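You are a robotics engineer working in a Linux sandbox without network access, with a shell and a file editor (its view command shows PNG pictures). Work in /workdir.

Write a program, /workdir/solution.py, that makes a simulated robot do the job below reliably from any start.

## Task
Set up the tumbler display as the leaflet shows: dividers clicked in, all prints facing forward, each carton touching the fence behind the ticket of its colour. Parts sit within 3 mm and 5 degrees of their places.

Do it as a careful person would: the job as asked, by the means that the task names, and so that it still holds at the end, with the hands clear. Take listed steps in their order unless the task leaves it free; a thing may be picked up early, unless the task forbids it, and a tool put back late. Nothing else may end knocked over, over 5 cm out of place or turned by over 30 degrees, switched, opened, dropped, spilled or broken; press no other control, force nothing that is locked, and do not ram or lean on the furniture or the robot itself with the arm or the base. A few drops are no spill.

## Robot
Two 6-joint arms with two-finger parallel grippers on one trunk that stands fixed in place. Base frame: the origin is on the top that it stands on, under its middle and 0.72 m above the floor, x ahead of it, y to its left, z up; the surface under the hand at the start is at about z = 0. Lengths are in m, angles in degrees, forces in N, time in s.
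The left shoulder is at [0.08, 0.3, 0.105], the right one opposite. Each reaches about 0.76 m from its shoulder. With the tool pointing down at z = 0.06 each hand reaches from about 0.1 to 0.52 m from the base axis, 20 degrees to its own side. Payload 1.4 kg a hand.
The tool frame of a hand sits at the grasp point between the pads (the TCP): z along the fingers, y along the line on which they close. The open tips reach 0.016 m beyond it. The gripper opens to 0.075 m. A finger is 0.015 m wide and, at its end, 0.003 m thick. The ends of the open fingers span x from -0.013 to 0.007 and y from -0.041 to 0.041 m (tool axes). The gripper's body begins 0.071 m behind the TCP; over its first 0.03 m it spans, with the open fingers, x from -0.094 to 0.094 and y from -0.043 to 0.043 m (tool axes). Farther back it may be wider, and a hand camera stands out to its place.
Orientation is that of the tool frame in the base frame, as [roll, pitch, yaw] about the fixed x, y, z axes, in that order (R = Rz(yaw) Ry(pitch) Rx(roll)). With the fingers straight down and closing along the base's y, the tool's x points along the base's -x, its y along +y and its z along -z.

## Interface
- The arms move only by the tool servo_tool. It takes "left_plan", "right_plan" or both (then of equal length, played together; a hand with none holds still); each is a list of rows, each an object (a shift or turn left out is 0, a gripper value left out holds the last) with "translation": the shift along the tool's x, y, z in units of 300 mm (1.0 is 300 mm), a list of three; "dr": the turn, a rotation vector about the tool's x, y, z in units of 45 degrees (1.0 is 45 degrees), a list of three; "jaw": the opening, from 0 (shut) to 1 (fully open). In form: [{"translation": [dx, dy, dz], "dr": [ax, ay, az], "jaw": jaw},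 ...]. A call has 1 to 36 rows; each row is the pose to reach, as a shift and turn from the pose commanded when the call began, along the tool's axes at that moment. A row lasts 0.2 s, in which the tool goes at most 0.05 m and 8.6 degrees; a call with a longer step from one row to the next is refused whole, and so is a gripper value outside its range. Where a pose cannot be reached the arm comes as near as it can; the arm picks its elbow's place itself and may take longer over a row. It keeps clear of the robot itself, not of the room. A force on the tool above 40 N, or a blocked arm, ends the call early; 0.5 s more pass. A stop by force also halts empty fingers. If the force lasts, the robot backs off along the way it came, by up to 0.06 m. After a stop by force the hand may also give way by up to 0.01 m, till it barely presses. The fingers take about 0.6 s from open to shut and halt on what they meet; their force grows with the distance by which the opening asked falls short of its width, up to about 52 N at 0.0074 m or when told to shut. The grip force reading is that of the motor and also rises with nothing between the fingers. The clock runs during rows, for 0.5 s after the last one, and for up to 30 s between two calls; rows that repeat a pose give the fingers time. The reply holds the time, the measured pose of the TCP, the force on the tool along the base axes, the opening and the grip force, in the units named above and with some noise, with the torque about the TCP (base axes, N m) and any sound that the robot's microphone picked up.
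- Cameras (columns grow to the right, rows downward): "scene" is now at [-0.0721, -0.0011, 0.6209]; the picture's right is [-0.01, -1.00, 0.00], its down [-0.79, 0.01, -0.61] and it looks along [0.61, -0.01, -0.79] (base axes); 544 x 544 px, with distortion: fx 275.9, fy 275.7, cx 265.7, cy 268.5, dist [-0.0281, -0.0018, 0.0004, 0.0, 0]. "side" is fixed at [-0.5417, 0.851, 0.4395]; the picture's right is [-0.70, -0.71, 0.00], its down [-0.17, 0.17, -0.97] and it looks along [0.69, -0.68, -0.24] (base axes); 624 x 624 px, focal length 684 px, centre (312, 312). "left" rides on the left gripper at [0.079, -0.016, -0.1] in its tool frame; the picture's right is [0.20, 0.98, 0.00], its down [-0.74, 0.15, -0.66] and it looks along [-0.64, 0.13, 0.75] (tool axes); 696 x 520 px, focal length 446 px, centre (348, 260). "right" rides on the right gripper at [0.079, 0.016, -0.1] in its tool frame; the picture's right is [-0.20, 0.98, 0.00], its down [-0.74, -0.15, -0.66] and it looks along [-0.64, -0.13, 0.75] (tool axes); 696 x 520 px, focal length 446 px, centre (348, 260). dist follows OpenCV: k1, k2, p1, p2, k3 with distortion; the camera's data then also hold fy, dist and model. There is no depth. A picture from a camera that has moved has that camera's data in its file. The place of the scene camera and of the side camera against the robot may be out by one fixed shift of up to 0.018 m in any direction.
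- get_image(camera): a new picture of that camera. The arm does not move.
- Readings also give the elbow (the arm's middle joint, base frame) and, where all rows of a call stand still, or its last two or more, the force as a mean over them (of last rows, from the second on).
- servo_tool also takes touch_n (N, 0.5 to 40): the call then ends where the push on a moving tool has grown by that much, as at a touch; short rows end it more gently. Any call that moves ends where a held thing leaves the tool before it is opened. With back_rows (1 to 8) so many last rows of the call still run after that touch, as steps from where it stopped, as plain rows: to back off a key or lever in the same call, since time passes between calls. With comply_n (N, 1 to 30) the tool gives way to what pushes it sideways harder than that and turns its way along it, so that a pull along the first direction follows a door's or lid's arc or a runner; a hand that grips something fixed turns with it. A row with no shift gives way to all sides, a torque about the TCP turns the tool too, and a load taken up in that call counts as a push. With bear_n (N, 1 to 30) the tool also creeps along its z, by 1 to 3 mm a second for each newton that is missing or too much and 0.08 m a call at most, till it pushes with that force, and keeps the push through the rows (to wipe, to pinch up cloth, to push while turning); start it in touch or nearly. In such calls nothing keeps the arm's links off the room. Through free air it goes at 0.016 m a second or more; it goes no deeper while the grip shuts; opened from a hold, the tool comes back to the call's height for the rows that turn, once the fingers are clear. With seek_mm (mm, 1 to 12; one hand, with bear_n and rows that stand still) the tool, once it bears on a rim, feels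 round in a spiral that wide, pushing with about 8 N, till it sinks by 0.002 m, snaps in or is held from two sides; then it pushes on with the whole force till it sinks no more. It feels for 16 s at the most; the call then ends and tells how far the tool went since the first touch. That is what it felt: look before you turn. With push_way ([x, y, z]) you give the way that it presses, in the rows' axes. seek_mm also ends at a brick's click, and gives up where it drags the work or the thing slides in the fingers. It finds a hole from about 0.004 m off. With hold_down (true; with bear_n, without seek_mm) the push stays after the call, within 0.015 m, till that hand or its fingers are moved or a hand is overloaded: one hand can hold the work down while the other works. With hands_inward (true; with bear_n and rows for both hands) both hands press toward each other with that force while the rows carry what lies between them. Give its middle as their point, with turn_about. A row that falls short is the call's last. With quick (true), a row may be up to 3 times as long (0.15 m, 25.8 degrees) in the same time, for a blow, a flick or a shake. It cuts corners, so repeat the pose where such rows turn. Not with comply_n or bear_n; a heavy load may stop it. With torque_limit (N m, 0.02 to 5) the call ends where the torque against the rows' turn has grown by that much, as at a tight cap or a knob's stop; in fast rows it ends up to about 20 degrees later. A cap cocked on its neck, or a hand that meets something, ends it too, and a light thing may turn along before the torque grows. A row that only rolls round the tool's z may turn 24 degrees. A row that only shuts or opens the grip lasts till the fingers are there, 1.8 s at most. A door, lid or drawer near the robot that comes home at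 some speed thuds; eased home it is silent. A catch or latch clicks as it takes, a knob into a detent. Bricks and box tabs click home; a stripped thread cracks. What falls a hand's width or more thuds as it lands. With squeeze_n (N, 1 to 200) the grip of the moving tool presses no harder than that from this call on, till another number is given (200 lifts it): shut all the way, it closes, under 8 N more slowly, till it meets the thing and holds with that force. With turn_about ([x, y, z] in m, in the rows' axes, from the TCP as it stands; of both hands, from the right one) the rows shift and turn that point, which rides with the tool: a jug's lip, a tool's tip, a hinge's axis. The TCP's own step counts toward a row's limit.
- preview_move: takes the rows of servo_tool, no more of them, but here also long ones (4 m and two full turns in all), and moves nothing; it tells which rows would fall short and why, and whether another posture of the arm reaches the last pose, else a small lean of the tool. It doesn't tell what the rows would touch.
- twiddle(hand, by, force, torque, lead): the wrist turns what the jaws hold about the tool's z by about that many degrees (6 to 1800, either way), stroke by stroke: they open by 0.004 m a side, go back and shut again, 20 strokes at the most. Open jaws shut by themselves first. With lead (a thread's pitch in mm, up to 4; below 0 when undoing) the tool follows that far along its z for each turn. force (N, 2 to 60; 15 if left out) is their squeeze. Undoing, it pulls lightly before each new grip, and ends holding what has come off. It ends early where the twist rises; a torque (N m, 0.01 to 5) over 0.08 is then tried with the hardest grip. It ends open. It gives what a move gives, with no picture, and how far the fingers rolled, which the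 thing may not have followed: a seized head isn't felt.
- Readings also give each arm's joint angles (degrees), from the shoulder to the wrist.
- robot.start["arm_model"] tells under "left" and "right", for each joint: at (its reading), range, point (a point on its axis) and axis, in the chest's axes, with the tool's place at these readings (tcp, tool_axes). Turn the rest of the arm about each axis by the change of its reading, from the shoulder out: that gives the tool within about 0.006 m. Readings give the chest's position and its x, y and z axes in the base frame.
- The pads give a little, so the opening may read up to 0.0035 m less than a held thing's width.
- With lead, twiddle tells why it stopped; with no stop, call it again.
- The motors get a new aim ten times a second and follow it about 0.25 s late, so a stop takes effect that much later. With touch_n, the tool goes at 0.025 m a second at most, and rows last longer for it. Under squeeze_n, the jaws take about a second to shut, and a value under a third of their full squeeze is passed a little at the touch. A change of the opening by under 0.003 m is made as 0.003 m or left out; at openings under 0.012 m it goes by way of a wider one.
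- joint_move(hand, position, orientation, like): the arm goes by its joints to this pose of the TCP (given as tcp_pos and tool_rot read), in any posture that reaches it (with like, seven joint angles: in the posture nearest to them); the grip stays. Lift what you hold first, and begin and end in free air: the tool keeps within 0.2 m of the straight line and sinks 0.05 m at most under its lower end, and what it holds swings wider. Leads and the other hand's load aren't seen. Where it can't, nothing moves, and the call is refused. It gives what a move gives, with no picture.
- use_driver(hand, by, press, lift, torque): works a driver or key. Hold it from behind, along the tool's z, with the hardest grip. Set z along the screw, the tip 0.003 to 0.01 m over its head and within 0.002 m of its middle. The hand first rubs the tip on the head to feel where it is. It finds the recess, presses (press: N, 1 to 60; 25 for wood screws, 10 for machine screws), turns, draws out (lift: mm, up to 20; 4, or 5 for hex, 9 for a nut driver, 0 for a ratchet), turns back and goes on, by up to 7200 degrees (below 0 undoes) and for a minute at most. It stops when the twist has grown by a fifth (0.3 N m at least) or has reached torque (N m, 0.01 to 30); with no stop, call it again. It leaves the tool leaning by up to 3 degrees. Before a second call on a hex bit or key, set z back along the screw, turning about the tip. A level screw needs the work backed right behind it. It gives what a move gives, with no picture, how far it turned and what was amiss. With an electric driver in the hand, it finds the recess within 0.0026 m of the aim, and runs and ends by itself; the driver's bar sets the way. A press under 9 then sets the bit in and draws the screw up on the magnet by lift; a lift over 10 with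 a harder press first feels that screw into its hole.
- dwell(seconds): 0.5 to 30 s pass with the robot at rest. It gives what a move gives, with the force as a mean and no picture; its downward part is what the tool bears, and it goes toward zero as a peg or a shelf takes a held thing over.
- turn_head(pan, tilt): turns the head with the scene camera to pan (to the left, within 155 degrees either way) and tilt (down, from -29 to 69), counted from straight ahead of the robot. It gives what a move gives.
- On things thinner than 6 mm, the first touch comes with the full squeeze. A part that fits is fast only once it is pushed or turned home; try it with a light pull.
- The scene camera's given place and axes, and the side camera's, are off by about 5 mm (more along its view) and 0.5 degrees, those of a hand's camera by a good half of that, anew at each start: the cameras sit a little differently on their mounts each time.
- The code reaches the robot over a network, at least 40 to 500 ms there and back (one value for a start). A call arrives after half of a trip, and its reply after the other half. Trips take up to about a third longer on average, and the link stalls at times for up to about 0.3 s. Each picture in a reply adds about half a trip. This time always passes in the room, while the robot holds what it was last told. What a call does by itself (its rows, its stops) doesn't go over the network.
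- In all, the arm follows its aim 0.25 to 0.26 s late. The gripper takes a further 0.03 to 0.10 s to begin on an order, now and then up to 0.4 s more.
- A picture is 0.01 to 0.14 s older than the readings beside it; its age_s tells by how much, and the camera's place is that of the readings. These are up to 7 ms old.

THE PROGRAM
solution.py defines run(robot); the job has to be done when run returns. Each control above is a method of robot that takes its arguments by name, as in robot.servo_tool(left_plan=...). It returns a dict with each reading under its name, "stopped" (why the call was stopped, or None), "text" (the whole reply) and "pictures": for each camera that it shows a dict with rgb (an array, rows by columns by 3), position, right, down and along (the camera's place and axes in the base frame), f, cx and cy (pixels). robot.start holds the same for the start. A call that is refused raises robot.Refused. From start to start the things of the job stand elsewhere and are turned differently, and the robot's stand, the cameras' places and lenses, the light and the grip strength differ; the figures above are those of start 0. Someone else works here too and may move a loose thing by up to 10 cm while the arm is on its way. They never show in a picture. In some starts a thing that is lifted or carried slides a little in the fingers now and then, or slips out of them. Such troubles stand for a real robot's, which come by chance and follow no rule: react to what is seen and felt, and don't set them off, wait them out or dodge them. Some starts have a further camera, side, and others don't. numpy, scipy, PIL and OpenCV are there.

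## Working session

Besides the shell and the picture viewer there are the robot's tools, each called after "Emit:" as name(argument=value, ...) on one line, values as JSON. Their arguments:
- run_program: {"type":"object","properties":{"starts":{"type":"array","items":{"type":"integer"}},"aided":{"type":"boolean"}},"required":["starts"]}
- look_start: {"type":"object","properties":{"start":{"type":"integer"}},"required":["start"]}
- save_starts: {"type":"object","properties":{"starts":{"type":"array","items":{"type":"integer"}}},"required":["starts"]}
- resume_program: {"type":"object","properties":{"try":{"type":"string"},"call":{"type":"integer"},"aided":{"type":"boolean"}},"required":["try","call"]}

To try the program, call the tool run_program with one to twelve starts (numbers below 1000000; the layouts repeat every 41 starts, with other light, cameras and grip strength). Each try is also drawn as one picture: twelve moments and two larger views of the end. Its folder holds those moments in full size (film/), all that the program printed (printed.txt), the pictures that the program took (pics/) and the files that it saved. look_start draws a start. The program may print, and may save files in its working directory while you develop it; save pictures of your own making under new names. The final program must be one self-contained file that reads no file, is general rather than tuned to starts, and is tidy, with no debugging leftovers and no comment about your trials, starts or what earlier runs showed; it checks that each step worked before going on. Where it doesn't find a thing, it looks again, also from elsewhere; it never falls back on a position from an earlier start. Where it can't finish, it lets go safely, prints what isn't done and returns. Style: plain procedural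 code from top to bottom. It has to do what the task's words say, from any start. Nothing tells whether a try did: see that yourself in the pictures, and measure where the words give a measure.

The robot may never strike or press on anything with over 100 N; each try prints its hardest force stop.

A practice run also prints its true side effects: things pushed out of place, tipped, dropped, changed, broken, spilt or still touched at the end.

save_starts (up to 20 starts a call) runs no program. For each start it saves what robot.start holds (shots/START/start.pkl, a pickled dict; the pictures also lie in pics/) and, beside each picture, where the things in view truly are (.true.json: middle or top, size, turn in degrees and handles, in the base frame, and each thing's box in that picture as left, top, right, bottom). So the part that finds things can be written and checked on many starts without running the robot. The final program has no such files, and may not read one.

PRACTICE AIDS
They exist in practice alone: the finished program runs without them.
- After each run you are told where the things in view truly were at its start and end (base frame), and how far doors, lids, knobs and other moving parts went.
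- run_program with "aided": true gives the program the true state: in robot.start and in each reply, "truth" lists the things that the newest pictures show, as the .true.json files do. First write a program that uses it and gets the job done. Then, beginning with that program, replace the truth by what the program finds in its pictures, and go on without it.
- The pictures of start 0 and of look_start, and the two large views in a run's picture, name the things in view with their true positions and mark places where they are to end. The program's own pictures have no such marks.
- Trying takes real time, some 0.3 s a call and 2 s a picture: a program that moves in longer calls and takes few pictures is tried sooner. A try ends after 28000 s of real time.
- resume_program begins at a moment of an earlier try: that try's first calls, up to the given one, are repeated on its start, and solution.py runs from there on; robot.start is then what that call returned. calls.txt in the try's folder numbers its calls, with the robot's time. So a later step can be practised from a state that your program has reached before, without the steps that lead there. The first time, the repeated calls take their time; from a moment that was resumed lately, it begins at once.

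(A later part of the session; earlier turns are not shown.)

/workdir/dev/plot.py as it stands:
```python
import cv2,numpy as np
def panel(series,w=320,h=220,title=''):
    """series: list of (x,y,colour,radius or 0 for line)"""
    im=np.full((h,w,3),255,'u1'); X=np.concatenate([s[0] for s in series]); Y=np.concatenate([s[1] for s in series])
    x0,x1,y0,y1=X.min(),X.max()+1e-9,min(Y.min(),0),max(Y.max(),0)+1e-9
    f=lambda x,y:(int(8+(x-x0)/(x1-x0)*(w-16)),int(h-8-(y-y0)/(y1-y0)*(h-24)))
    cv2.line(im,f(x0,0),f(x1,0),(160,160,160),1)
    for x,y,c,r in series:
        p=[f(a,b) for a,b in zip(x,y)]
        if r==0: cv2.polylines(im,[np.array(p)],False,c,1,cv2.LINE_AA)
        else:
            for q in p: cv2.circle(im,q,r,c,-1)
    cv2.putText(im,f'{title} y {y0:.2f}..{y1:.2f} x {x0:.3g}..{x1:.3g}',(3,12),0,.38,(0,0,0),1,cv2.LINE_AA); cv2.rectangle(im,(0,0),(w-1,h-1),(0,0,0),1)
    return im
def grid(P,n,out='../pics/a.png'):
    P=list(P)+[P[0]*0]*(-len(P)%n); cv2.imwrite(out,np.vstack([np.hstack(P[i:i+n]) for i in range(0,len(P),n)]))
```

```bash
cd /workdir; cat src/e_motion* src/f_looking*
```

```text
# ---------------------------------------------------------------- moving an arm

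ROOM = [box(shift(z=-1), (4000, 4000, 1000)), box(shift(-0.04), (150, 80, 700)), box(np.eye(4), (100, 100, 100))]
PARKED = {hand: np.array([-25 * SIDE[hand], -30, 72, 48, 0, 0]) * DEG for hand in HANDS}
STIFFNESS = np.array([80, 80, 80, 10, 10, 10])
SHORT = 'the arm did not get there'
EMPTY = 0.0012
WEIGHT = {'header': 0.45, 'carton': 1.0}
RESERVE = np.array([0, 0, 6, 0, 6, 0]) * DEG
FRICTION = np.array([0.12, 0.25, 0.14, 0.16, 0.18, 0.16]) * DEG
# By how many degrees the corners of a way are scattered, from round to round, in each search for a better one.
SCATTERS = (0, 25, 15, 8, 30, 12, 6), (0, 4, 15, 8, 20, 10, 4), (50, 30, 15, 8, 20, 10, 4), (70, 40, 25, 12, 30, 15, 6)


class Trouble(Exception):
    """A step did not work."""


def troubles():
    """What ends a step early: a trouble, a refused call, or a fit or a plan that comes to nothing."""
    return Trouble, WORLD['robot'].Refused, ValueError, LookupError


def other(hand):
    return HANDS[1 - HANDS.index(hand)]


def read(reply):
    for hand, arm in ARMS.items():
        R = Rotation.from_euler('xyz', reply[hand + '_tool_rot'], degrees=True).as_matrix()
        q = (np.array(reply[hand + '_joint angles'])[[0, 1, 3, 4, 5, 6]] - (0, 0, 0, 0, 90, 0)) * DEG
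        q[[0, 4, 5]] *= SIDE[hand]
        arm['q'] = read_angles(hand, pose(R, reply[hand + '_tcp_pos']), q)
        arm['width'] = reply[hand + '_gripper_width']
        arm['force'] = np.array(reply[hand + '_contact_force'])


def check_grips():
    """Notes a part that has left the fingers as lost somewhere under them."""
    for hand in HANDS:
        for name in riders_of(hand):
            across = SIZE[THINGS[name]['kind']][np.abs(THINGS[name]['at'][1, :3]).argmax()] * MM
            if ARMS[hand]['width'] < max(EMPTY, across - 0.008):
                here = pose_of(name)
                set_thing(name, None, place(*here[:2, 3], yaw_of(here)), ON_TABLE, lost=True)
                raise Trouble(f'the {name} slipped out of the fingers')


def send(hand, aims, opening=None, **options):
    """Gives the motors these angles, a row each. Tells why the arm stopped early, if it did."""
    arm = ARMS[hand]
    for first in range(0, len(aims), 36):
        part = aims[first:first + 36]
        steps = [twist(inv(fk(hand, arm['aim'])) @ T) for T in fk(hand, part)]
        rows = [{'translation': list(v[:3] / 0.3), 'dr': list(v[3:] / (45 * DEG))} for v in steps]
        if opening is not None:
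            rows[0]['jaw'] = float(np.clip(opening / OPENING, 0, 1))
        reply = WORLD['robot'].servo_tool(**{hand + '_plan': rows}, **options)
        DEV.sent(hand, part, opening, options, reply)  #D
        read(reply)
        short = re.search(r'out of reach.*?row (\d+)', reply['text'])
        if reply['stopped']:
            arm['aim'] = arm['q']
        elif short:
            arm['aim'] = np.vstack([arm['aim'], part])[:int(short[1]) + 1][-2:].mean(0)
        else:
            arm['aim'] = part[-1]
        arm['heard'] += reply['text']
        check_grips()
        if reply['stopped'] or short:
            DEV.say('  stopped:', reply['stopped'], [x for x in reply['text'].splitlines() if 'short' in x])  #D
            return reply['stopped'] or SHORT
    return None


def in_rows(hand, way, step, angle):
    """Spaces rows along a finely sampled way, so that the tool goes at most a step and an angle from row to row."""
    D = inv(fk(hand, way[:-1])) @ fk(hand, way[1:])
    turns = Rotation.from_matrix(D[:, :3, :3]).magnitude()
    count = np.r_[0, np.cumsum(np.maximum(norm(D[:, :3, 3], axis=1) / step, turns / (angle * DEG)) + 1e-6)]
    marks = np.linspace(0, count[-1], int(count[-1]) + 2)[1:]
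    return np.stack([np.interp(marks, count, angles) for angles in way.T], 1)


def drive(hand, way, step=0.008, angle=3, pushes=0, **options):
    """Takes the arm through true joint angles. The soft joints' aim leads by their friction and by their load:
    what the hand holds, and the pushes that it is to give (forces, and torques about the origin).
    The elbow is never quite stretched, or it could bend through to the other side."""
    arm, tools = ARMS[hand], fk(hand, way)
    if slack(way[-1]) < -7:
        raise Trouble('a pose is out of reach')
    pushes = pushes + np.zeros((len(way), 6))
    for name in riders_of(hand):
        kind = THINGS[name]['kind']
        middle = (tools @ THINGS[name]['at'] @ shift(z=SIZE[kind][2] * MM / 2))[:, :3, 3]
        pushes += np.c_[0 * middle + (0, 0, 1), np.cross(middle, (0, 0, 1))] * WEIGHT.get(kind, 0)
    pushes[:, 3:] -= np.cross(tools[:, :3, 3], pushes[:, :3])
    way = motor_angles(hand, way) + arm['trim'] + np.einsum('nij,ni->nj', jacobian(hand, way), pushes) / STIFFNESS
    way += np.maximum(0, 27 * DEG - way[:, 2:3]) * (0, -0.5, 1, -0.5, 0, 0)
    aims = [arm['aim']]
    for before, now in zip(np.vstack([arm['aim'] - FRICTION * arm['lead'], way]), way):
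        arm['lead'] = np.clip(arm['lead'] + (now - before) / (0.06 * DEG), -1, 1)
        aims.append(np.clip(now + FRICTION * arm['lead'], LOW - RESERVE, HIGH + RESERVE))
    return send(hand, in_rows(hand, np.array(aims), step, angle), **options)


def reach(hand, T):
    """Joint angles for tool poses. Where the wrist cannot bend far enough, the tool leans outward about its TCP."""
    for _ in range(4):
        q = ik(hand, T)
        over = np.clip(q[..., 3] - ARMS[hand]['bias'][3] - HIGH[3] + DEG, 0, 6 * DEG)
        axis = shift(*T[..., :3, 3].T) @ turn(2, q[..., 0])
        T = axis @ turn(1, -0.7 * over) @ inv(axis) @ T
    return q


def between(A, B):
    """Poses along the straight line from A to B."""
    v = twist(inv(A) @ B)
    count = int(max(norm(v[:3]) / (4 * MM), norm(v[3:]) / DEG)) + 3
    return A @ small_moves(np.linspace(0, 1, count + 1)[1:, None] * v)


def glide(hand, goals, step=0.008, pushes=None, **options):
    """Takes the tool along straight lines through these poses, each with its push. With pushes, the first
    pose is where it should be already."""
    if pushes is None:
        goals, pushes = [pose_of(hand)] + goals, np.zeros((len(goals) + 1, 6))
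    lines = [between(A, B) for A, B in zip(goals, goals[1:])]
    way = reach(hand, np.concatenate(lines))
    if slack(way).min() < -7:
        raise Trouble('a pose is out of reach')
    pushes = np.vstack([np.linspace(a, b, len(line) + 1)[1:] for a, b, line in zip(pushes, pushes[1:], lines)])
    return drive(hand, way, step, pushes=pushes, **options)


def settle(hand, goal, point):
    """Takes the tool through free air to a pose, and trims the aim until the readings put a point that rides with
    the tool (base frame, at that pose) in its place."""
    arm = ARMS[hand]
    for _ in range(5):
        stop = glide(hand, [pose_of(hand), goal], 0.005, np.zeros((2, 6)))
        if stop and 'left the tool' not in stop:
            raise Trouble('the hand met something')
        miss = carry(pose_of(hand) @ inv(goal), point[None])[0] - point
        DEV.say('    settle', f(miss), g(arm['trim'] / DEG, 2))  #D
        if norm(miss) < 0.001:
            break
        arm['trim'] = np.clip(arm['trim'] + 0.7 * (ik(hand, goal) - true_angles(hand)), -0.8 * DEG, 0.8 * DEG)


def push(force, T):
    """A force along the axes of the frame T at its origin, as a force and a torque about the base frame's."""
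    force = T[:3, :3] @ force
    return np.r_[force, np.cross(T[:3, 3], force)]


def grip(hand, opening, squeeze=200):
    """Opens or shuts the fingers. Tells why they stopped early, if they did."""
    return send(hand, np.array([ARMS[hand]['aim']] * 3), opening, squeeze_n=squeeze)


def obstacles(*left_out):
    """Boxes for all that stands in the room, but for these things."""
    standing = [name for name, thing in THINGS.items() if thing['on'] not in HANDS and name not in left_out]
    zones = [box(pose_of(name), *zone) for name in standing for zone in KEEP_OUT.get(THINGS[name]['kind'], [])]
    return ROOM + boxes_of(standing) + zones + WORLD['unknown']


def load_balls(name):
    """Balls along the edges of a held thing, in the tool's frame."""
    points = THINGS[name]['shape']['points']
    points = points[np.unique(np.round(points / 0.025), axis=0, return_index=True)[1]]
    return np.c_[carry(THINGS[name]['at'], points), np.full(len(points), 0.003)]


def arm_boxes(hand, q):
    """The room that the other arm must leave to this one."""
    frames = joint_frames(hand, q)
    return [box(shift(*BASE[hand]), (130, 130, 150), (0, 0, -105)), box(frames[1], (150, 150, 350), (0, 0, -10)),
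            box(frames[2], (170, 140, 330), (-20, 0, -10)), box(frames[6], (260, 150, 300), (5, 0, -260))]


def clearance(hand, q, at_tool, boxes, others=True, leeway=0):
    """How far the arm at these angles is from the boxes and, with some leeway, from what the robot keeps free
    round itself. The other arm counts as it stands, or as parked."""
    centres, radii = arm_balls(hand, q, at_tool)
    tool, size = centres[..., -len(at_tool):, :], at_tool[:, 3]
    foot = tool - BASE[hand]
    foot[..., 2] = np.maximum(foot[..., 2], 0)
    frames = joint_frames(hand, q)
    least = ((frames[4][..., :3, 3] - BASE[hand]) * frames[0][..., :3, 0]).sum(-1) - 0.03
    upper = carry(inv(frames[1]), tool)
    upper[..., 2] -= np.clip(upper[..., 2], 0, UPPER)
    least = np.minimum(least, (np.minimum(norm(foot, axis=-1) - 0.07, norm(upper, axis=-1) - 0.055) - size).min(-1))
    rest = true_angles(other(hand)) if others else PARKED[other(hand)]
    least = np.minimum(least, gap(centres, radii, arm_boxes(other(hand), rest)))
    return np.minimum(least + leeway, gap(centres, radii, boxes))


def margins(hand, q):
    """How far the arm at these angles, with what it holds, is from the robot itself and from all else."""
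    at_tool = np.vstack([hand_balls(hand, ARMS[hand]['width'])] + [load_balls(name) for name in riders_of(hand)])
    boxes = obstacles() + boxes_of(riders_of(other(hand)))
    return np.stack([clearance(hand, q, at_tool, []), gap(*arm_balls(hand, q, at_tool), boxes)], -1)


def stand_off(hand, T):
    """Joint angles that bring the tool near a pose, but leave more room round the arm."""
    steps = np.vstack([np.zeros(3), RANDOM.normal(0, 0.03, (600, 3))])
    q = reach(hand, shift(*steps.T) @ T)
    (own, room), spare = margins(hand, q).T, slack(q - ARMS[hand]['bias'])
    fits = (spare > np.clip(spare[0], 0, 8) - 0.5) & (own > min(own[0], 0.02) - 0.001)
    best = (np.minimum(room, 0.04) - 0.15 * norm(steps, axis=1) + fits).argmax()
    DEV.say('    standoff', g(room[[0, best]] / MM, 0), g(steps[best] / MM, 0), g(own[[0, best]] / MM, 0), g(spare[[0, best]], 0))  #D
    return q[best]


def find_way(hand, start, goal):
    """A way between two sets of joint angles that keeps clear of the room, and how clear it is all along."""
    own, room = margins(hand, np.array([start, goal])).min(0)
    leeway, need = (max(0, 0.024 - own), 0), min(0.015, room - 0.003)
    marks = np.r_[np.linspace(0, 1, 10)[1:] ** 2, np.linspace(1, 2, 9)[1:], 3 - np.linspace(1, 0, 10)[1:] ** 2]
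    blend = np.maximum(0, 1 - np.abs(marks[:, None] - np.arange(4)))
    for k, scatters in enumerate(SCATTERS * 3):
        best = np.linspace(start, goal, 4)
        if k % 2:
            best[1:3] = [stand_off(hand, fk(hand, end)) for end in (start, goal)]
        for attempt, scatter in enumerate(scatters):
            ways = np.repeat(best[None], 70 if scatter else 1, 0)
            noise = RANDOM.normal(size=(len(ways) - 1, 2, 6)) * 0.6 + RANDOM.normal(size=(len(ways) - 1, 1, 6)) * 0.8
            ways[1:, 1:3] = np.clip(ways[1:, 1:3] + noise * scatter * DEG * (0.5, 0.8, 0.8, 1, 0.6, 0.6),
                                    LOW + 6 * DEG, HIGH - 6 * DEG)
            gaps = margins(hand, blend @ ways) + leeway
            lengths = norm(np.diff(blend @ ways, axis=1, prepend=ways[:, :1]), axis=-1)
            risk = (2500 * np.maximum(0, 0.045 - gaps) ** 2 + 2000 * np.maximum(0, need + 0.001 - gaps)).sum(-1)
            best = ways[(lengths * (1 + risk) + 0.02 * risk).sum(1).argmin()]
            way = np.vstack([np.linspace(a, b, 40, endpoint=False) for a, b in zip(best, best[1:])] + [goal])
            gaps = (margins(hand, way) + leeway).min(-1)
            if gaps.min() >= (need if attempt >= 3 else 0.027):
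                DEV.say('    travel', hand, attempt, 'gap', g(gaps[[0, 30, 60, 90, -1]] / MM, 0), g(gaps.min() / MM), g(goal / DEG, 0), g(leeway[0] / MM, 0), 'room', g(margins(hand, way)[:, 1].min() / MM, 0))  #D
                return way, gaps
    DEV.say('  no way', hand, g(gaps[::10] / MM, 0), g(start / DEG, 0), g(goal / DEG, 0))  #D
    raise Trouble('there is no clear way for the arm')


def travel(hand, goal, opening=None):
    """Takes the arm to these true joint angles. The fingers shut to an opening before it, or open to it after.
    Rows only tell steps, so the motors' aim drifts from the one on record; where the arm comes to rest shows how far."""
    arm = ARMS[hand]
    if opening is not None and opening < arm['width'] - 0.002:
        grip(hand, opening)
    arm['trim'] = np.zeros(6)
    for attempt in range(3):
        way, gaps = find_way(hand, true_angles(hand), goal)
        stop = drive(hand, way, np.clip(gaps * 0.9, 0.012, 0.044), 7.5)
        miss = twist(inv(fk(hand, goal)) @ pose_of(hand))
        arrived = not stop and norm(miss[:3]) < 0.01 and norm(miss[3:]) < 4 * DEG
        DEV.say('    arrive', f(miss))  #D
        if not stop:
            arm['aim'] = arm['aim'] + (true_angles(hand) - goal) * (0.6 if arrived else 1)
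        elif stop == SHORT:
            arm['aim'] = arm['q'] + FRICTION * arm['lead']
        if arrived:
            break
        if attempt == 2 or stop not in (None, SHORT):
            raise Trouble(stop or SHORT)
    if opening is not None and opening > arm['width'] + 0.002:
        grip(hand, opening)


def parked(hand):
    return np.abs(true_angles(hand) - PARKED[hand]).max() < 10 * DEG


def park(hand):
    if not parked(hand):
        travel(hand, PARKED[hand])
# ---------------------------------------------------------------- looking at things

# How squarely a camera is to look at a thing's front or back, from and to.
ANYHOW, FACE_ON, EDGE_ON = (0, 1), (0.47, 1), (0, 0.4)


def look(eyes, *names):
    """Looks for these things with these cameras, the best view of each first; gives those that were found."""
    views, found = [take_view(eye) for eye in eyes], set()
    for name in names:
        for view in sorted(views, key=lambda view: blur(view, pose_of(view['camera']), name, boxes_of(THINGS))):
            if locate(view, name):
                found.add(name)
                if 'votes' in THINGS[name]:
                    read_print(view, name)
    return found


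def blur(view, camera, name, boxes, balls=None):
    """About how many mm a thing's pose stays in doubt after a picture from a camera at this pose.
    Across a carton's lane, where it can't be felt, the doubt counts more."""
    here, model = pose_of(name), THINGS[name]['shape']
    T = inv(camera) @ here
    some = {key: model[key][::1 + len(model['points']) // 300] for key in ('points', 'ways')}
    k, uv, normals = in_sight(view, some, T, [(to_box @ here, half) for to_box, half in boxes])
    points = carry(T, some['points'][k])
    if balls is not None:
        centres, rays = carry(inv(camera), balls[0]), points / norm(points, axis=1)[:, None]
        along = np.clip(rays @ centres.T, 0, norm(points, axis=1)[:, None])
        free = (norm(along[..., None] * rays[:, None] - centres, axis=-1) > balls[1] + 0.005).all(1)
        points, normals = points[free], normals[free]
    a = np.c_[normals, -(normals * points[:, :2]).sum(1) / points[:, 2]] * view['K'][0, 0] / points[:, 2:] * MM
    J = np.c_[a, np.cross(points - T[:3, 3], a) / 0.06]
    doubts = inv(J.T @ J / (1 + len(J) / 150) + np.eye(6) / 100)
    across = T[:3, 0] @ doubts[:3, :3] @ T[:3, 0] * (name in CARTONS)
    return (np.trace(doubts) + 12 * across) ** 0.5 + 0.2 * len(some['points']) / (len(J) + 5)


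def viewpoint(hand, names, facing, others=True):
    """How good the best safe view of these things is for a hand's camera (less is better), and the joint angles
    for it. The other arm counts as it stands, or as parked."""
    target = carry(pose_of(names[0]), THINGS[names[0]]['shape']['points']).mean(0)[None]
    q = RANDOM.uniform(LOW + 10 * DEG, HIGH - 10 * DEG, (100000, 6))
    q[:, 0] = np.arctan2(*(target[0] - BASE[hand])[1::-1]) + RANDOM.uniform(-1, 1, len(q))
    q[:, 3] = np.clip(RANDOM.uniform(90, 210, len(q)) * DEG - q[:, 1] - q[:, 2], LOW[3] + 0.15, HIGH[3] - 0.15)
    cameras = fk(hand, q) @ camera_mount(hand)
    x, y, z = carry(inv(cameras), target)[:, 0].T
    square = np.abs((cameras[:, :3, 3] - target) @ pose_of(names[0])[:3, 1]) / norm([x, y, z], axis=0)
    q = q[(square >= facing[0]) & (square <= facing[1]) & (np.abs(x) < 0.45 * z) & (np.abs(y + 0.2 * z) < 0.3 * z)
          & (z > 0.16) & (z < 0.55)][:4000]
    rest = true_angles(other(hand)) if others else PARKED[other(hand)]
    room = clearance(hand, q, hand_balls(hand, OPENING), obstacles() + boxes_of(riders_of(other(hand))), others)
    room *= gap(*arm_balls(hand, q, hand_balls(hand, OPENING)), arm_boxes(other(hand), rest)) > 0.06
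    q = q[room > max(0.012, min(0.04, 0.7 * room.max(initial=0)))][:200 if others else 80]
    view = {'K': ARMS[hand]['K'], 'free': np.pad(np.full((480, 656), 9.0), 20)}
    mask_fingers(view, camera_mount(hand), OPENING)
    balls = arm_balls(other(hand), rest, hand_balls(other(hand), ARMS[other(hand)]['width']))
    boxes = [b for b in boxes_of(THINGS) if gap(target[None], 0, [b]) < 0.2]
    costs = [sum(blur(view, camera, name, boxes, balls) for name in names)
             for camera in fk(hand, q) @ camera_mount(hand)]
    costs += 0.15 * norm(q - true_angles(hand), axis=1)
    DEV.say('    watch', hand, names, len(q), g(np.sort(costs)[:3], 2))  #D
    return (costs.min(), q[costs.argmin()]) if len(q) else (np.inf, None)


def best_eyes(name, facing):
    """The hands, the one first whose camera sees a part and its base better; one that is at work is preferred."""
    names = name, THINGS[name]['on']
    return sorted(HANDS, key=lambda hand: viewpoint(hand, names, facing, False)[0] * (1 + 0.3 * parked(hand)))


def watch(hand, *names, facing=ANYHOW):
    """Takes a hand to where its camera has a good view of these things. Tells whether there is such a place."""
    _, q = viewpoint(hand, names, facing)
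    if q is not None:
        travel(hand, q, OPENING)
    return q is not None


def approach(hand, goal, name, opening=None):
    """Takes the tool to a pose near a thing. Where the room is tight, it looks from a little way off first."""
    at, base = inv(pose_of(name)) @ goal, THINGS[name]['on'] or name
    if margins(hand, reach(hand, goal))[1] < 0.03:
        travel(hand, stand_off(hand, goal), opening)
        was = inv(pose_of(name)) @ pose_of(hand)  #D
        if not look([hand], base) and base == 'deck':
            DEV.say('    offlook misses the deck')  #D
            look([hand], *riders_of(base))
        DEV.say('    offlook', base, g((inv(pose_of(name)) @ pose_of(hand) - was)[:3, 3] / MM), 'base', f(BASE[hand] - MOUNT[hand]), 'bias', g(ARMS[hand]['bias'] / DEG))  #D
    travel(hand, reach(hand, pose_of(name) @ at), opening)
```

```bash
cd /workdir; cat src/i_cartons* src/m_steps* src/z_run*
```

```text
# ---------------------------------------------------------------- the cartons


def free_places(name):
    """Poses for a carton on the bare table, clear of all else."""
    places = place(RANDOM.uniform(0.15, 0.48, 3000), RANDOM.uniform(-0.6, 0.6, 3000),
                   RANDOM.uniform(-np.pi, np.pi, 3000))
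    places = places[gap(carry(places, spots([0], [0], (10, 120))), 0.04, obstacles(name)[1:]) > 0.035]
    view, round_it = take_view('scene'), carry(places, spots((-55, 0, 55), (-55, 0, 55), [1]))
    seen = visible(view, round_it.reshape(-1, 3)).reshape(-1, 9)
    bare = pixel(painted(view, ['table', 'wood']), project(view, carry(inv(pose_of(view['camera'])), round_it)))
    return places[(seen & ~bare).sum(1) < 2][:250]


def free_spot(name, goal):
    """A pose on the table to which a hand can bring a carton: one from which a hand can take it on to its goal,
    or without a goal, one that is out of the deck's way. Also gives the score of the worse of those grasps."""
    places = free_places(name)
    first = grasp_scores(name, pose_of(name)[None], places).max((0, 2))
    second = first if goal is None else np.maximum(grasp_scores(name, places, goal[None]).max((0, 2)), -3)
    far = norm(places[:, :2, 3] - pose_of('deck')[:2, 3], axis=1)
    k = (first + second + (8 * np.minimum(far, 0.45) if goal is None else -far)).argmax()
    return places[k], min(first[k], second[k])


def on_a_side(name, places):
    """Poses for a part that lies at these places, on one side or another."""
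    return places @ LYING[kind_of(name)] @ turn(2, np.arange(len(places)) * (90 if name in CARTONS else 180) * DEG)


def look_at_held(hand, name):
    """Looks how a part sits in the fingers, ever more widely. Tells by how much it has swung there."""
    before = THINGS[name]['at']
    for sizes in (IN_HAND, SWUNG, SWUNG):
        slid(name, sizes)
        if look([hand, 'scene'], name):
            break
    return norm(twist(inv(before) @ THINGS[name]['at'])[3:])


def set_down(hand, name, spot):
    """Puts a held carton on a spot of the table."""
    travel(hand, reach(hand, shift(z=0.04) @ spot @ inv(THINGS[name]['at'])))
    if look_at_held(hand, name) > 12 * DEG:
        raise Trouble(f'the {name} has swung in the fingers')
    if glide(hand, [shift(z=z) @ spot @ inv(THINGS[name]['at']) for z in (0.03, 0.004, -0.004)], 0.004):
        raise Trouble(f'the hand met something with the {name}')
    DEV.say('  set', f(inv(spot) @ pose_of(name)), ARMS[hand]['force'])  #D
    glide(hand, [pose_of(hand)])
    set_thing(name, None, shift(*(pose_of(name) - spot)[:2, 3]) @ spot, (4, 4, 0.1, 0, 0, 3))
    let_go(hand, HANDLING['carton']['loose'])
    if not look([hand, 'scene'], name):
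        lose(name)


def move_carton(name, spot):
    _, hand, grasp, _ = best_grasp(name, spot[None])
    DEV.say('TURN', name, hand, f(spot))  #D
    park(other(hand))
    take(hand, name, grasp)
    set_down(hand, name, spot)


def make_room(name, within, aside):
    """Moves the nearest carton that can be moved away from a thing, but for those set aside before.
    Tells whether there was one."""
    far = {carton: norm(pose_of(carton)[:2, 3] - pose_of(name)[:2, 3]) for carton in CARTONS}
    for carton in sorted(CARTONS, key=far.get):
        if THINGS[carton]['on'] is None and 0 < far[carton] < within and carton not in aside and not lies(carton):
            spot, score = free_spot(carton, None)
            if score > -1:
                aside.append(carton)
                move_carton(carton, spot)
                return True
    return False


def stand_up(name):
    """Stands a fallen carton on its foot again. Where no grasp does that, it is first turned as it lies."""
    vote, aside = 0, []
    for hand in nearer_first(pose_of(name)[:3, 3]) * 2:
        if abs(vote) < 0.5 and inspect(name, [hand]):
            vote += read_ends(take_view(hand), name)
            DEV.say('  ends', name, vote)  #D
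    if not vote:
        lose(name)
    if vote < 0:
        set_thing(name, None, upended(name), ON_TABLE, votes=np.zeros(4))
    for _ in range(5):
        spot, score = free_spot(name, None)
        if score > -0.2:
            return move_carton(name, spot)
        places = free_places(name)
        lying = on_a_side(name, places)
        scores = np.minimum(grasp_scores(name, pose_of(name)[None], lying).max((0, 2)),
                            grasp_scores(name, lying, places[::-1]).max((0, 2)))
        if score > -1 and (aside or scores.max() < score + 0.2):
            return move_carton(name, spot)
        if scores.max() > -1:
            aside.append(name)
            move_carton(name, lying[scores.argmax()])
        elif not make_room(name, 0.2, aside):
            break
    raise Trouble(f'no hand can stand the {name} up')


def find_lane(hand, name):
    """Brings a held carton over its lane and lowers it between the dividers, one edge first."""
    pose_for = partial(entering, 'carton', 1, 1)
    approach(hand, tool_for(name, pose_for((0.011, 0.008, 0.075), lean=0)), 'place')
    eyes = observe(hand, name)
    measure(eyes, name)
    if THINGS[name]['votes'].argmax():
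        raise Trouble(f'the {name} faces the wrong way')
    rim = 0.046
    for x in (-0.003, -0.006, 0, -0.009):
        glide(hand, [tool_for(name, pose_for((x, 0.008, z), lean=0)) for z in (0.062, 0.056)], 0.005)
        measure(eyes, name)
        settle(hand, tool_for(name, pose_for((x, 0.008, rim + 0.006), lean=0)), pose_of('place')[:3, 3] + (0, 0, 0.052))
        put(hand, name, [(pose_for((x, 0.008, rim + z), tilt, 0), (0, 0, 0)) for x, z, tilt in
                         ((x, 0.006, 1), (x, -0.0045, 1), (0.004, -0.0055, 1), (0.004, -0.007, 0), (0.001, -0.008, 0))])
        level = partial(pose_for, tilt=0, lean=0)
        at, rests = feel(hand, name, 0, level, np.array([0.001, 0.008, rim]), (0, 0, -1), -0.03, 2)
        if not rests:
            glide(hand, [tool_for(name, pose_for((0, 0.008, z), 0)) for z in (0.027, 0.007)], 0.005)
            return eyes
        rim = np.clip(at[2], 0.039, 0.05)
    raise Trouble(f'the {name} does not find its lane')


def push_up(hand, name, x):
    """Feels for the deck under a held carton and then for the fence before it.
    One that is held by its sides would swing in the fingers, so it goes only just as far as the fence."""
    pose_for, at = partial(entering, 'carton', 0, 1, tilt=0), np.array([x, 0.008, 0.007])
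    swings = abs(THINGS[name]['at'][1, 0]) > 0.5
    settle(hand, tool_for(name, pose_for(at)), pose_of('place')[:3, 3])
    at[2] = feel(hand, name, 0, pose_for, at, (0, 0, -1), 0.006, 1.4)[0][2] + 0.001
    at[1] = feel(hand, name, 0, pose_for, at, (0, -1, 0), 0.0018 if swings else 0.008, 2)[0][1]
    if swings:
        stages = [(0.001, 1, 0, 0.3), (0.002, 1, 0, 0.7)]
    else:
        stages = [(0.001, 1, 1, 0.5), (0.002, 0, 0.5, 1), (0.002, 0, 0, 1)]
    stages = [(pose_for(at - (0, 0, z), lean=lean), (0, -force, -down)) for z, lean, force, down in stages]
    put(hand, name, stages, step=0.002)
    DEV.say('  pushed', f(offset(name)))  #D
    DEV.check(name)  #D


def shelve(hand, name):
    """Stands a held carton in the middle of its lane and slides it up to the fence, foot first."""
    eyes, x = observe(hand, name) if in_lane(name) else find_lane(hand, name), 0
    THINGS['fence']['nudges'] = 0
    if measure(eyes, name)[2] > 0.022:
        raise Trouble(f'the {name} does not go down in its lane')
    for _ in range(4):
        push_up(hand, name, x)
        miss = measure(eyes, name)[0]
        if abs(miss) < 0.001:
            break
        x = np.clip(x - 0.5 * miss, -0.0015, 0.0015)
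    THINGS[name]['seatings'] = THINGS[name].get('seatings', 0) + 1
    release(hand, name, 0.0013 + 0.0005 * THINGS[name]['seatings'])


# ---------------------------------------------------------------- the steps


def held():
    """The hands that hold a part, each with that part."""
    return [(hand, name) for hand in HANDS for name in riders_of(hand)]


def ease_of_held(hand, name, places):
    """How easily a held part gets to each of these places with the grip that the hand has on it."""
    kind, grasp = THINGS[name]['kind'], (inv(THINGS[name]['at'])[None], 0, ARMS[hand]['away'][None])
    if pinched(name):
        return ease_to_pinch(hand, name, places @ grasp[0]) * has_room(name, places)
    tools = setting(kind, places[:, None], grasp)
    return ease(hand, tools, HANDLING[kind]['loose'], obstacles(), PRESS.get(kind))[:, 0]


def set_in(hand, name, base, goal, depth):
    set_thing('place', base, goal, [0] * 6, depth=depth)
    THINGS[name].update(home=goal, nudges=0)
    park(other(hand))
    {'carton': shelve, 'ticket': insert_ticket}.get(THINGS[name]['kind'], insert)(hand, name)


def in_rack(hand, name):
    """The rack of a held plate, its place there and the depth of that slot; None if the hand can't bring it there."""
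    for rack in [rack for rack, slots in RACKS.items() if name in slots]:
        places = RACKS[rack][name] @ turn(2, [0, np.pi])
        eases = ease_of_held(hand, name, pose_of(rack) @ places)
        if eases.max() > 0:
            return rack, places[eases.argmax()], SHAPES[rack]['blocks'][0][0][2] * MM - places[0, 2, 3]
    return None


def lay_down(hand, name):
    """Puts a held part on a free spot of the table; on its side, if it can't be stood there."""
    look_at_held(hand, name)
    places = free_places(name)
    if ease_of_held(hand, name, places).max() <= 0:
        places = np.concatenate([places, on_a_side(name, places)])
    set_down(hand, name, places[ease_of_held(hand, name, places).argmax()])


def put_back(hand, name):
    """Puts a held part back: a plate in its rack if the hand gets there, else on the table."""
    DEV.say('PUT BACK', name)  #D
    if in_rack(hand, name):
        set_in(hand, name, *in_rack(hand, name))
    else:
        lay_down(hand, name)


def fetch(kind, x):
    """Takes a part for a step. A carton that no grasp brings straight to its place is turned on the table first."""
    goals, aside = homes(kind, x), []
    for turns in range(6):
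        for name in parts_for(kind, x) * 3 * (kind == 'carton'):
            if not face_front(name):
                inspect(name, nearer_first(pose_of(name)[:3, 3]), FACE_ON)
                face_front(name)
        plans = {name: best_grasp(name, pose_of('deck') @ goals) for name in parts_for(kind, x)}
        name = max(plans, key=lambda name: plans[name][0] + 9 * (THINGS[name]['on'] == 'deck'))
        score, hand, chosen, _ = plans[name]
        if kind != 'carton' or in_lane(name) or score > 0.5 or turns == 5:
            break
        spot, better = free_spot(name, pose_of('deck') @ goals[0])
        if better > score + 0.2:
            move_carton(name, spot)
        elif score > -1 or not make_room(name, 0.16, aside):
            break
    DEV.say('PLAN', name, x, score, hand, f(GRASPS[kind][0][chosen]))  #D
    if score < -1:
        raise Trouble(f'no hand can bring the {name} to its place')
    park(other(hand))
    take(hand, name, chosen)


def check_table():
    """Looks whether the loose things still stand where they were, and finds them again if they don't."""
    view = take_view('scene')
    for name in ['deck', 'leaflet stand'] + CARTONS:
        if name in THINGS and THINGS[name]['on'] is None and not locate(view, name):
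            THINGS[name]['lost'] |= visible(view, carry(pose_of(name), marks_of(name, np.eye(4))[0][1])).mean() > 0.5
    survey()


def do_step(steps):
    """Does the first of these steps of the leaflet."""
    kind, x = steps[0]
    goals = homes(kind, x)
    check_table()
    for hand, name in held():
        if pinched(name):
            pass_on(hand, name)
    for name in filter(lies, parts_for(kind, x)):
        if kind in PINCHES and not held():
            pick_up(name, pose_of('deck') @ goals)
    for hand, name in held():
        if kind == 'carton':
            face_front(name)
        THINGS[name]['retries'] += 1
        awkward = THINGS[name]['retries'] > 2 or ease_of_held(hand, name, pose_of('deck') @ goals).max() <= 0
        if name not in parts_for(kind, x) or awkward and (name in CARTONS or in_rack(hand, name)):
            put_back(hand, name)
    for name in parts_for(kind, x):
        if kind == 'ticket' and THINGS[name]['on'] == 'deck':
            straighten(name)
            return THINGS[name].update(done=steps[0])
    if not held():
        for name in filter(lies, CARTONS):
            stand_up(name)
        if kind == 'ticket' and len(riders_of('ticket rack')) == 3 and not read_tickets():
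            for name in riders_of('ticket rack') + ['ticket rack']:
                del THINGS[name]
            raise Trouble('the tickets are not where they seemed to be')
        arrange(steps)
        fetch(kind, x)
    hand, name = held()[0]
    goal = goals[ease_of_held(hand, name, pose_of('deck') @ goals).argmax()]
    set_in(hand, name, 'deck', goal, HANDLING[kind]['depth'])
    THINGS[name].update(done=steps[0], home=goals[0])
    DEV.say('DONE', name, f(offset(name)))  #D


def review(*kinds):
    """Looks over the parts of these kinds, and stands upright what leans. Gives the steps to be done again."""
    check_table()
    for kind in kinds:
        names = [name for name, thing in THINGS.items() if thing['kind'] == kind and thing.get('done')]
        for name in names if kind in NUDGES else ():
            straighten(name)
        wrong = [name for name in names if kind not in NUDGES and not check_seat(name)]
        DEV.say('REVIEW', kind, wrong)  #D
        if wrong:
            return [THINGS[name].pop('done') for name in wrong]
    return []


def get_clear(hand):
    """Takes a hand away from its work and parks it. It keeps what it holds, but for a carton in its lane."""
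    arm = ARMS[hand]
    with suppress(*troubles()):
        for name in riders_of(hand):
            rise = 0.018 - pose_of(name)[2, 3] if in_lane(name) else max(0.005, 0.06 - pose_of(name)[2, 3])
            glide(hand, [shift(z=rise) @ pose_of(hand)])
            if in_lane(name):
                set_thing(name, 'deck', inv(pose_of('deck')) @ pose_of(name), (3, 5, 3, 3, 3, 3))
        if not riders_of(hand) and arm['away'] is not None:
            let_go(hand, min(OPENING, arm['width'] + 0.015))
    with suppress(*troubles()):
        park(hand)


def back_in_seat(name):
    """Looks whether a lost plate is in the slot where it last was. An empty slot has its edges, but not its paint."""
    (base, seat), fell, looks = THINGS[name]['seat'], THINGS[name]['at'], []
    for hand in nearer_first(pose_of(base)[:3, 3]) * 3:
        if not riders_of(hand) and looks.count(False) < 2:
            park(other(hand))
            set_thing(name, base, seat, IN_SLOT)
            watching = watch(hand, name, base, facing=FACE_ON)
            set_thing(name, None, pose_of(name), ON_TABLE)
            if watching and look([hand], base):
                set_thing(name, base, seat, IN_SLOT)
                looks.append(shows_face(take_view(hand), name) and name in look([hand], name))
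                DEV.say('  in seat', name, hand, looks)  #D
                if sum(looks) == 2:
                    return THINGS[name].update(lost=False)
    set_thing(name, None, fell, ON_TABLE)
    for hand in HANDS:
        park(hand)


def recover():
    """Gets the hands clear after something went wrong, and finds again what is lost."""
    WORLD['unknown'] = []
    for hand in sorted(HANDS, key=lambda hand: ARMS[hand]['away'] is not None):
        get_clear(hand)
    for _, name in held():
        THINGS[name]['lost'] = False
        slid(name, SLID)
    for name, thing in list(THINGS.items()):
        if thing.get('lost') and thing['on'] is None and thing.get('seat'):
            back_in_seat(name)
    check_table()
    for name in [name for name, thing in THINGS.items() if thing.get('lost') and name not in missing()]:
        thing, hands = THINGS[name], nearer_first(pose_of(name)[:3, 3])
        doubt(name, (3, 1, 5, 5, 3, 1))
        thing['lost'] = not (inspect(name, hands) or inspect(name, hands[::-1]))
        if thing['lost'] and thing['on'] and thing['kind'] in TELLING and not thing.get('done'):
            set_thing(name, None, pose_of(name), ON_TABLE, seat=(thing['on'], thing['at']))
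        if thing['lost'] and thing['on'] is None:
            lose(name)


def persist(action, *arguments):
    """Does something, and after trouble tries it again."""
    for attempt in range(8):
        try:
            if attempt:
                recover()
            return action(*arguments)
        except troubles() as trouble:
            print('Trouble:', trouble)
            last = trouble
    raise Trouble(last)

def set_up(steps):
    """Works off the steps. The display is looked over once the cartons are in, and again at the end."""
    for hand in HANDS:
        drive(hand, way_up(hand), 0.025, 7)
        calibrate(hand)
    persist(get_to_know)
    for _ in range(2 * len(STEPS)):
        persist(do_step, steps)
        if steps.pop(0)[0] == 'carton' and steps == STEPS[-3:]:
            steps[:0] = persist(review, 'carton', 'fence')
        if not steps:
            steps[:0] = persist(review, 'carton', 'header', 'fence', 'ticket', 'carton')
        if not steps:
            return
    raise Trouble('parts keep coming out of place')


def run(robot):
    begin(robot)
    steps = list(STEPS)
    try:
        set_up(steps)
        print('The display is set up.')
    except troubles() as trouble:
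        left = ', '.join(f'the {kind} at {x} mm' for kind, x in steps)
        print(f'Not done: {left or "the last check"} ({trouble}).')
    for hand, _ in held():
        get_clear(hand)
    for action in (put_back, lay_down):
        with suppress(Trouble):
            persist(lambda: [action(hand, name) for hand, name in held()])
    for hand in HANDS:
        get_clear(hand)
```

```bash
cd /workdir; cat dev/load.py dev/res.py dev/exp7.py dev/build.py; ls runs | tail; ls runs/056_start2999 | head -30; grep -n "Trouble\|stopped:\|PLAN ticket" runs/056_start2999/out.txt | tail -40 | cut -c1-420
```

```text
OFFLINE=1
import glob,pickle,time,sys
exec(''.join(open(n).read() for n in sorted(glob.glob('/workdir/src/[a-y]_*.py')))+open('/workdir/dev/dbg.py').read())
np.set_printoptions(precision=2,suppress=True,linewidth=190)
from plot import *
import os; os.makedirs('/workdir/pics/v',exist_ok=True); DEV.out='/workdir/pics/v'

def resumed(robot, run, k, which=-1):
    """dev: take up the belief of an earlier try at a trouble"""
    start=robot.start
    robot.start=pickle.load(open(f'/workdir/shots/{int(run.split("start")[1])%41}/start.pkl','rb'))
    begin(robot)
    restore(pickle.load(open(f'/workdir/runs/{run}/trouble{k}.pkl','rb'))[which][1]); DEV.n=DEV.pics=0
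    for t in THINGS.values(): t.pop('tried',None)
    done=[t['done'] for t in THINGS.values() if t.get('done')]
    return [s for s in STEPS if s not in done]
def run2(robot):
    steps=resumed(robot,RUN,K)
    print(steps)
    recover()
    persist(do_step, steps)
    for hand in HANDS: get_clear(hand)
import glob,sys,re
src=''.join(open(n).read()+'\n' for n in sorted(glob.glob('/workdir/src/[a-z]_*.py')))
args=sys.argv[1:]
if args==['final']:
    src=''.join(l for l in src.splitlines(True) if not l.rstrip().endswith('#D'))
    src=re.sub(r'\n+(# -----)',r'\n\n\n\1',src); src=re.sub(r'\n{2,}(def |class )',r'\n\n\n\1',src).rstrip()+'\n'
else:
    src+='\nrun2=run\n'+open('/workdir/dev/dbg.py').read()+''.join(open(a).read() for a in args)
open('/workdir/solution.py','w').write(src)
compile(src,'solution.py','exec')
053_start3006
054_start3005
054_start3007
054_start3008
055_start285
055_start3005
055_start3009
056_start2999
056_start3005
056_start3009
calls.txt
film.png
log.pkl
out.txt
printed.txt
solution.py
trouble1.pkl
trouble10.pkl
trouble11.pkl
trouble2.pkl
trouble3.pkl
trouble4.pkl
trouble5.pkl
trouble6.pkl
trouble7.pkl
trouble8.pkl
trouble9.pkl
v001.jpg
v002.jpg
v003.jpg
v004.jpg
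v005.jpg
v006.jpg
v007.jpg
v008.jpg
v009.jpg
v010.jpg
v011.jpg
v012.jpg
v013.jpg
812:Trouble: the yellow carton faces the wrong way
974:  stopped: None ['right hand out of reach, approached as far as the arm can: row 6 (row 6: joint 4 at its end (1 is at the shoulder); short by 0.005 m and 1.0 degrees)']
979:  stopped: None ['right hand out of reach, approached as far as the arm can: row 2 (row 2: joint 4 at its end (1 is at the shoulder); short by 0.004 m and 3.0 degrees)']
981:Trouble: the hand met something on its way to the blue carton
1000:  stopped: None ['right hand out of reach, approached as far as the arm can: row 1 (row 1: joint 4 at its end (1 is at the shoulder); short by 0.004 m and 1.0 degrees)']
1002:Trouble: the hand met something on its way to the blue carton
1019:  stopped: None ['right hand out of reach, approached as far as the arm can: row 1 (row 1: joint 4 at its end (1 is at the shoulder); short by 0.009 m and 0.0 degrees)']
1452:PLAN ticket 2 -66 0.5488326803745223 right [0.0 0.0 36.2 | -0.0 -172.5 -0.0]
1466:  stopped: None ["right hand out of reach, approached as far as the arm can: row 2 (row 2: the arm would meet the robot's body; short by 0.005 m and 0.0 degrees)"]
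1468:Trouble: the hand met something on its way to the ticket 2
1479:PLAN ticket 2 -66 0.48020807594788295 right [0.0 0.0 35.4 | -0.0 -165.0 -0.0]
1489:  stopped: None ["right hand out of reach, approached as far as the arm can: row 3 (row 3: the arm would meet the robot's body; short by 0.004 m and 0.0 degrees)"]
1491:Trouble: the hand met something on its way to the ticket 2
1502:PLAN ticket 2 -66 0.45894083689771537 right [-6.0 0.0 36.2 | -0.0 -172.5 -0.0]
1514:  stopped: None ["right hand out of reach, approached as far as the arm can: row 1 (row 1: the arm would meet the robot's body; short by 0.005 m and 0.0 degrees)"]
1516:Trouble: the hand met something on its way to the ticket 2
1527:PLAN ticket 2 -66 0.4346497492317286 right [6.0 0.0 35.4 | -0.0 -165.0 -0.0]
1539:  stopped: None ["right hand out of reach, approached as far as the arm can: row 3 (row 3: the arm would meet the robot's body; short by 0.005 m and 0.0 degrees)"]
1541:Trouble: the hand met something on its way to the ticket 2
1552:PLAN ticket 2 -66 0.4329233927062427 right [6.0 0.0 36.2 | -0.0 -172.5 -0.0]
1564:  stopped: None ["right hand out of reach, approached as far as the arm can: row 3 (row 3: the arm would meet the robot's body; short by 0.004 m and 0.0 degrees)"]
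1566:Trouble: the hand met something on its way to the ticket 2
1577:PLAN ticket 2 -66 0.4180455706537177 right [-6.0 0.0 35.4 | -0.0 -165.0 -0.0]
1587:  stopped: None ["right hand out of reach, approached as far as the arm can: row 2 (row 2: the arm would meet the robot's body; short by 0.009 m and 0.0 degrees)"]
1589:Trouble: the hand met something on its way to the ticket 2
1600:PLAN ticket 2 -66 0.38160662385393324 right [0.0 0.0 37.0 | 0.0 180.0 0.0]
1612:  stopped: None ["right hand out of reach, approached as far as the arm can: row 2 (row 2: the arm would meet the robot's body; short by 0.009 m and 0.0 degrees)"]
1614:Trouble: the hand met something on its way to the ticket 2
1625:PLAN ticket 2 -66 0.3543911853743502 right [0.0 0.0 36.2 | -0.0 -172.5 -0.0]
1637:  stopped: None ["right hand out of reach, approached as far as the arm can: row 2 (row 2: the arm would meet the robot's body; short by 0.008 m and 0.0 degrees)"]
1639:Trouble: the hand met something on its way to the ticket 2
```

```bash
cd /workdir; cat src/d_belief*
```

```text
# ---------------------------------------------------------------- what is known of the room
# A Kalman filter holds the errors of the arms and the poses of the cameras and the things.
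# Each thing rides on another ('on'): on the table (None), a rack, the deck or a hand.

THINGS = {}
ARMS = {}
WORLD = {'robot': None, 'errors': np.zeros((0, 0)), 'unknown': [], 'hints': [], 'stuck': []}
JOINT_ERRORS = np.array([0.8, 0.7, 1.2, 1.6, 1.4, 2.6]) * DEG
JOINT_DRIFT = np.array([0.2, 0.2, 0.25, 0.35, 0.35, 0.35]) * DEG
# Usual doubts, in mm along and degrees about the three axes.
TOOL_DRIFT = (3.5, 3.5, 3.5, 0, 0, 0)
IN_HAND = (1.0, 0.3, 1.0, 0.3, 1.0, 0.3)
SLID = (8, 0.3, 10, 0.5, 7, 0.5)
SWUNG = (12, 0.3, 12, 0.5, 25, 0.5)
ON_TABLE = (2, 2, 0, 0, 0, 1.5)
IN_SLOT = (0.5, 0.5, 0.5, 2.5, 0.5, 0.3)
# Mass (kg) and its middle for the links, by the frame that they ride in; how far each joint bends for a N m.
MASSES = {1: (1.5, (0, 0, 0.13)), 2: (1.0, (-0.02, 0, 0.13)), 3: (0.45, (-0.04, 0, 0.04)), 5: (0.9, (0, 0, 0.05))}
FLEX = np.array([0.05, 0.06, 0.2, 0.3, 0.5, 0.5]) * DEG


def new_slot():
    WORLD['errors'] = np.pad(WORLD['errors'], (0, 6))
    return slice(len(WORLD['errors']) - 6, len(WORLD['errors']))


def doubt(name, sizes):
    """Adds to the uncertainty of a thing: mm along and degrees about its own axes; on the table, the base frame's."""
    thing = THINGS[name]
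    A = np.kron(np.eye(2), thing['at'][:3, :3].T) if thing['on'] is None else np.eye(6)
    WORLD['errors'][thing['slot'], thing['slot']] += A @ np.diag((np.array(sizes) * np.repeat([MM, DEG], 3)) ** 2) @ A.T


def set_thing(name, on, at, sizes, **more):
    """Puts a thing at a pose on another, with this uncertainty."""
    if name not in THINGS:
        THINGS[name] = {'slot': new_slot(), 'shape': None, 'kind': None}
    THINGS[name].update(on=on, at=at, **more)
    WORLD['errors'][THINGS[name]['slot']] = WORLD['errors'][:, THINGS[name]['slot']] = 0
    doubt(name, sizes)


def displace(name, v, sizes):
    """Allows for a thing having been moved by about v, along and about its own axes."""
    THINGS[name]['at'] = THINGS[name]['at'] @ nudge(v)
    doubt(name, sizes)


def sag(hand, q):
    """How far the joints bend, unseen by their motors, under the arm's weight."""
    frames, J = joint_frames(hand, q), jacobian(hand, q)
    torque = np.zeros(np.shape(q))
    for k, (mass, middle) in MASSES.items():
        lever = carry(frames[k], np.array([middle])) - frames[6][..., None, :3, 3]
        rise = J[..., 2, :] + J[..., 3, :] * lever[..., 1] - J[..., 4, :] * lever[..., 0]
        torque -= 9.81 * mass * rise * (np.arange(6) <= k)
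    return FLEX * torque


def true_angles(hand):
    return ARMS[hand]['q'] + ARMS[hand]['bias'] + sag(hand, ARMS[hand]['q'])


def motor_angles(hand, q):
    return q - ARMS[hand]['bias'] - sag(hand, q)


def pose_of(name):
    if name is None:
        return np.eye(4)
    if name in HANDS:
        return fk(name, true_angles(name))
    return pose_of(THINGS[name]['on']) @ THINGS[name]['at']


def outward(T):
    """Turns small shifts and turns in the frame T into those of the outer frame."""
    R = T[:3, :3]
    return np.block([[R, np.cross(T[:3, 3], R.T).T], [np.zeros((3, 3)), R]])


def errors_of(name):
    """How each error in the filter shifts and turns a thing, in the base frame."""
    if name is None:
        return np.zeros((6, len(WORLD['errors'])))
    if name in HANDS:
        A = errors_of(name + ' base')
        A[:, ARMS[name]['slot']] = outward(shift(*pose_of(name)[:3, 3])) @ jacobian(name, true_angles(name))
        return A
    A = errors_of(THINGS[name]['on'])
    A[:, THINGS[name]['slot']] = outward(pose_of(name))
    return A


def boxes_of(names):
    return [box(pose_of(name), *part) for name in names if THINGS[name]['shape']
            for part in THINGS[name]['shape']['blocks']]


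def riders_of(name):
    return [part for part, thing in THINGS.items() if thing['on'] == name and thing['kind']]


def slid(name, sizes):
    """Allows for a held part having moved between the pads, by mm and degrees along the tool's axes."""
    A, slot = outward(inv(THINGS[name]['at'])), THINGS[name]['slot']
    WORLD['errors'][slot, slot] += A @ np.diag((np.array(sizes) * np.repeat([MM, DEG], 3)) ** 2) @ A.T


def locate(view, name, widely=True):
    """Looks for a thing in a view, near where it should be, and learns from it. Tells whether it is there.
    A held part counts as having slid if it fits clearly better that way."""
    camera, here = view['camera'], pose_of(name)
    T = inv(pose_of(camera)) @ here
    A = outward(inv(here)) @ (errors_of(name) - errors_of(camera))
    boxes = [(to_box @ here, half) for to_box, half in boxes_of(THINGS)]
    model = joined([(THINGS[name]['shape'], np.eye(4))]
                   + [(THINGS[part]['shape'], THINGS[part]['at']) for part in riders_of(name) if name != 'deck'])
    fits = []
    for sliding in (False, True):
        P = WORLD['errors'].copy()
        spread = np.linalg.cholesky(A @ P @ A.T + np.diag(np.repeat([0.05 * MM, 0.03 * DEG], 3) ** 2))
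        if widely:
            z, info, share, seen = fit(view, model, T, spread, boxes)
        else:
            z, info, share, seen = refine(view, model, T, spread, np.zeros(6), boxes)
        score = share - (0.003 + 0.35 / (seen + 8)) * z @ z - sliding * (0.04 + 7 / (seen + 1))
        fits.append((score, P, spread, z, info, share, seen))
        if sliding or THINGS[name]['on'] not in HANDS or not THINGS[name]['kind'] or fits[0][0] > 0.88:
            break
        slid(name, SLID)
    _, P, spread, z, info, share, seen = max(fits, key=lambda f: f[0])
    found = (share - 0.45) * seen ** 0.5 >= 1.6 and seen >= 18 and z @ z < 40
    WORLD['errors'] = fits[0][1]
    DEV.located(view, name + '~' * (P is not fits[0][1]), model, T, T @ nudge(spread @ z), boxes, share, seen, z, found)  #D
    if found:
        gain = P @ A.T @ inv(spread).T
        for _ in range(2):
            left = twist(inv(T) @ (T @ nudge(spread @ z))) - twist(inv(T) @ inv(pose_of(camera)) @ pose_of(name))
            change = gain @ np.linalg.solve(spread, left)
            for thing in THINGS.values():
                thing['at'] = thing['at'] @ nudge(change[thing['slot']])
            for hand, arm in ARMS.items():
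                arm['bias'], BASE[hand] = arm['bias'] + change[arm['slot']], pose_of(hand + ' base')[:3, 3]
        WORLD['errors'] = P - gain @ (np.eye(6) - inv(info)) @ gain.T
    return found


def take_view(eye):
    """A picture from the scene camera or from a hand's. An arm's errors drift as it moves."""
    view = make_view(WORLD['robot'].get_image(camera=eye)['pictures'][eye])
    view['camera'], view['bare'] = eye + ' camera', view['free'].copy()
    if eye in HANDS:
        ARMS[eye]['q'] = read_angles(eye, view['T'] @ inv(camera_mount(eye)), ARMS[eye]['q'])
        mask_fingers(view, THINGS[view['camera']]['at'], ARMS[eye]['width'])
    else:
        THINGS['head']['at'] = view['T']
    for hand, arm in ARMS.items():
        moved = norm(arm['q'] - arm['seen']) / DEG
        share = 0.15 * (moved > 0.2) + min(1, moved / 30)
        WORLD['errors'][arm['slot'], arm['slot']] += np.diag(JOINT_DRIFT ** 2) * share
        doubt(hand + ' base', np.multiply(TOOL_DRIFT, min(1, moved / 30) * share ** 0.5))
        arm['seen'] = arm['q']
        if hand != eye:
            centres, radii = arm_balls(hand, true_angles(hand), hand_balls(hand, arm['width']))
            mask_balls(view, carry(inv(pose_of(view['camera'])), centres), radii)
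    return view
```

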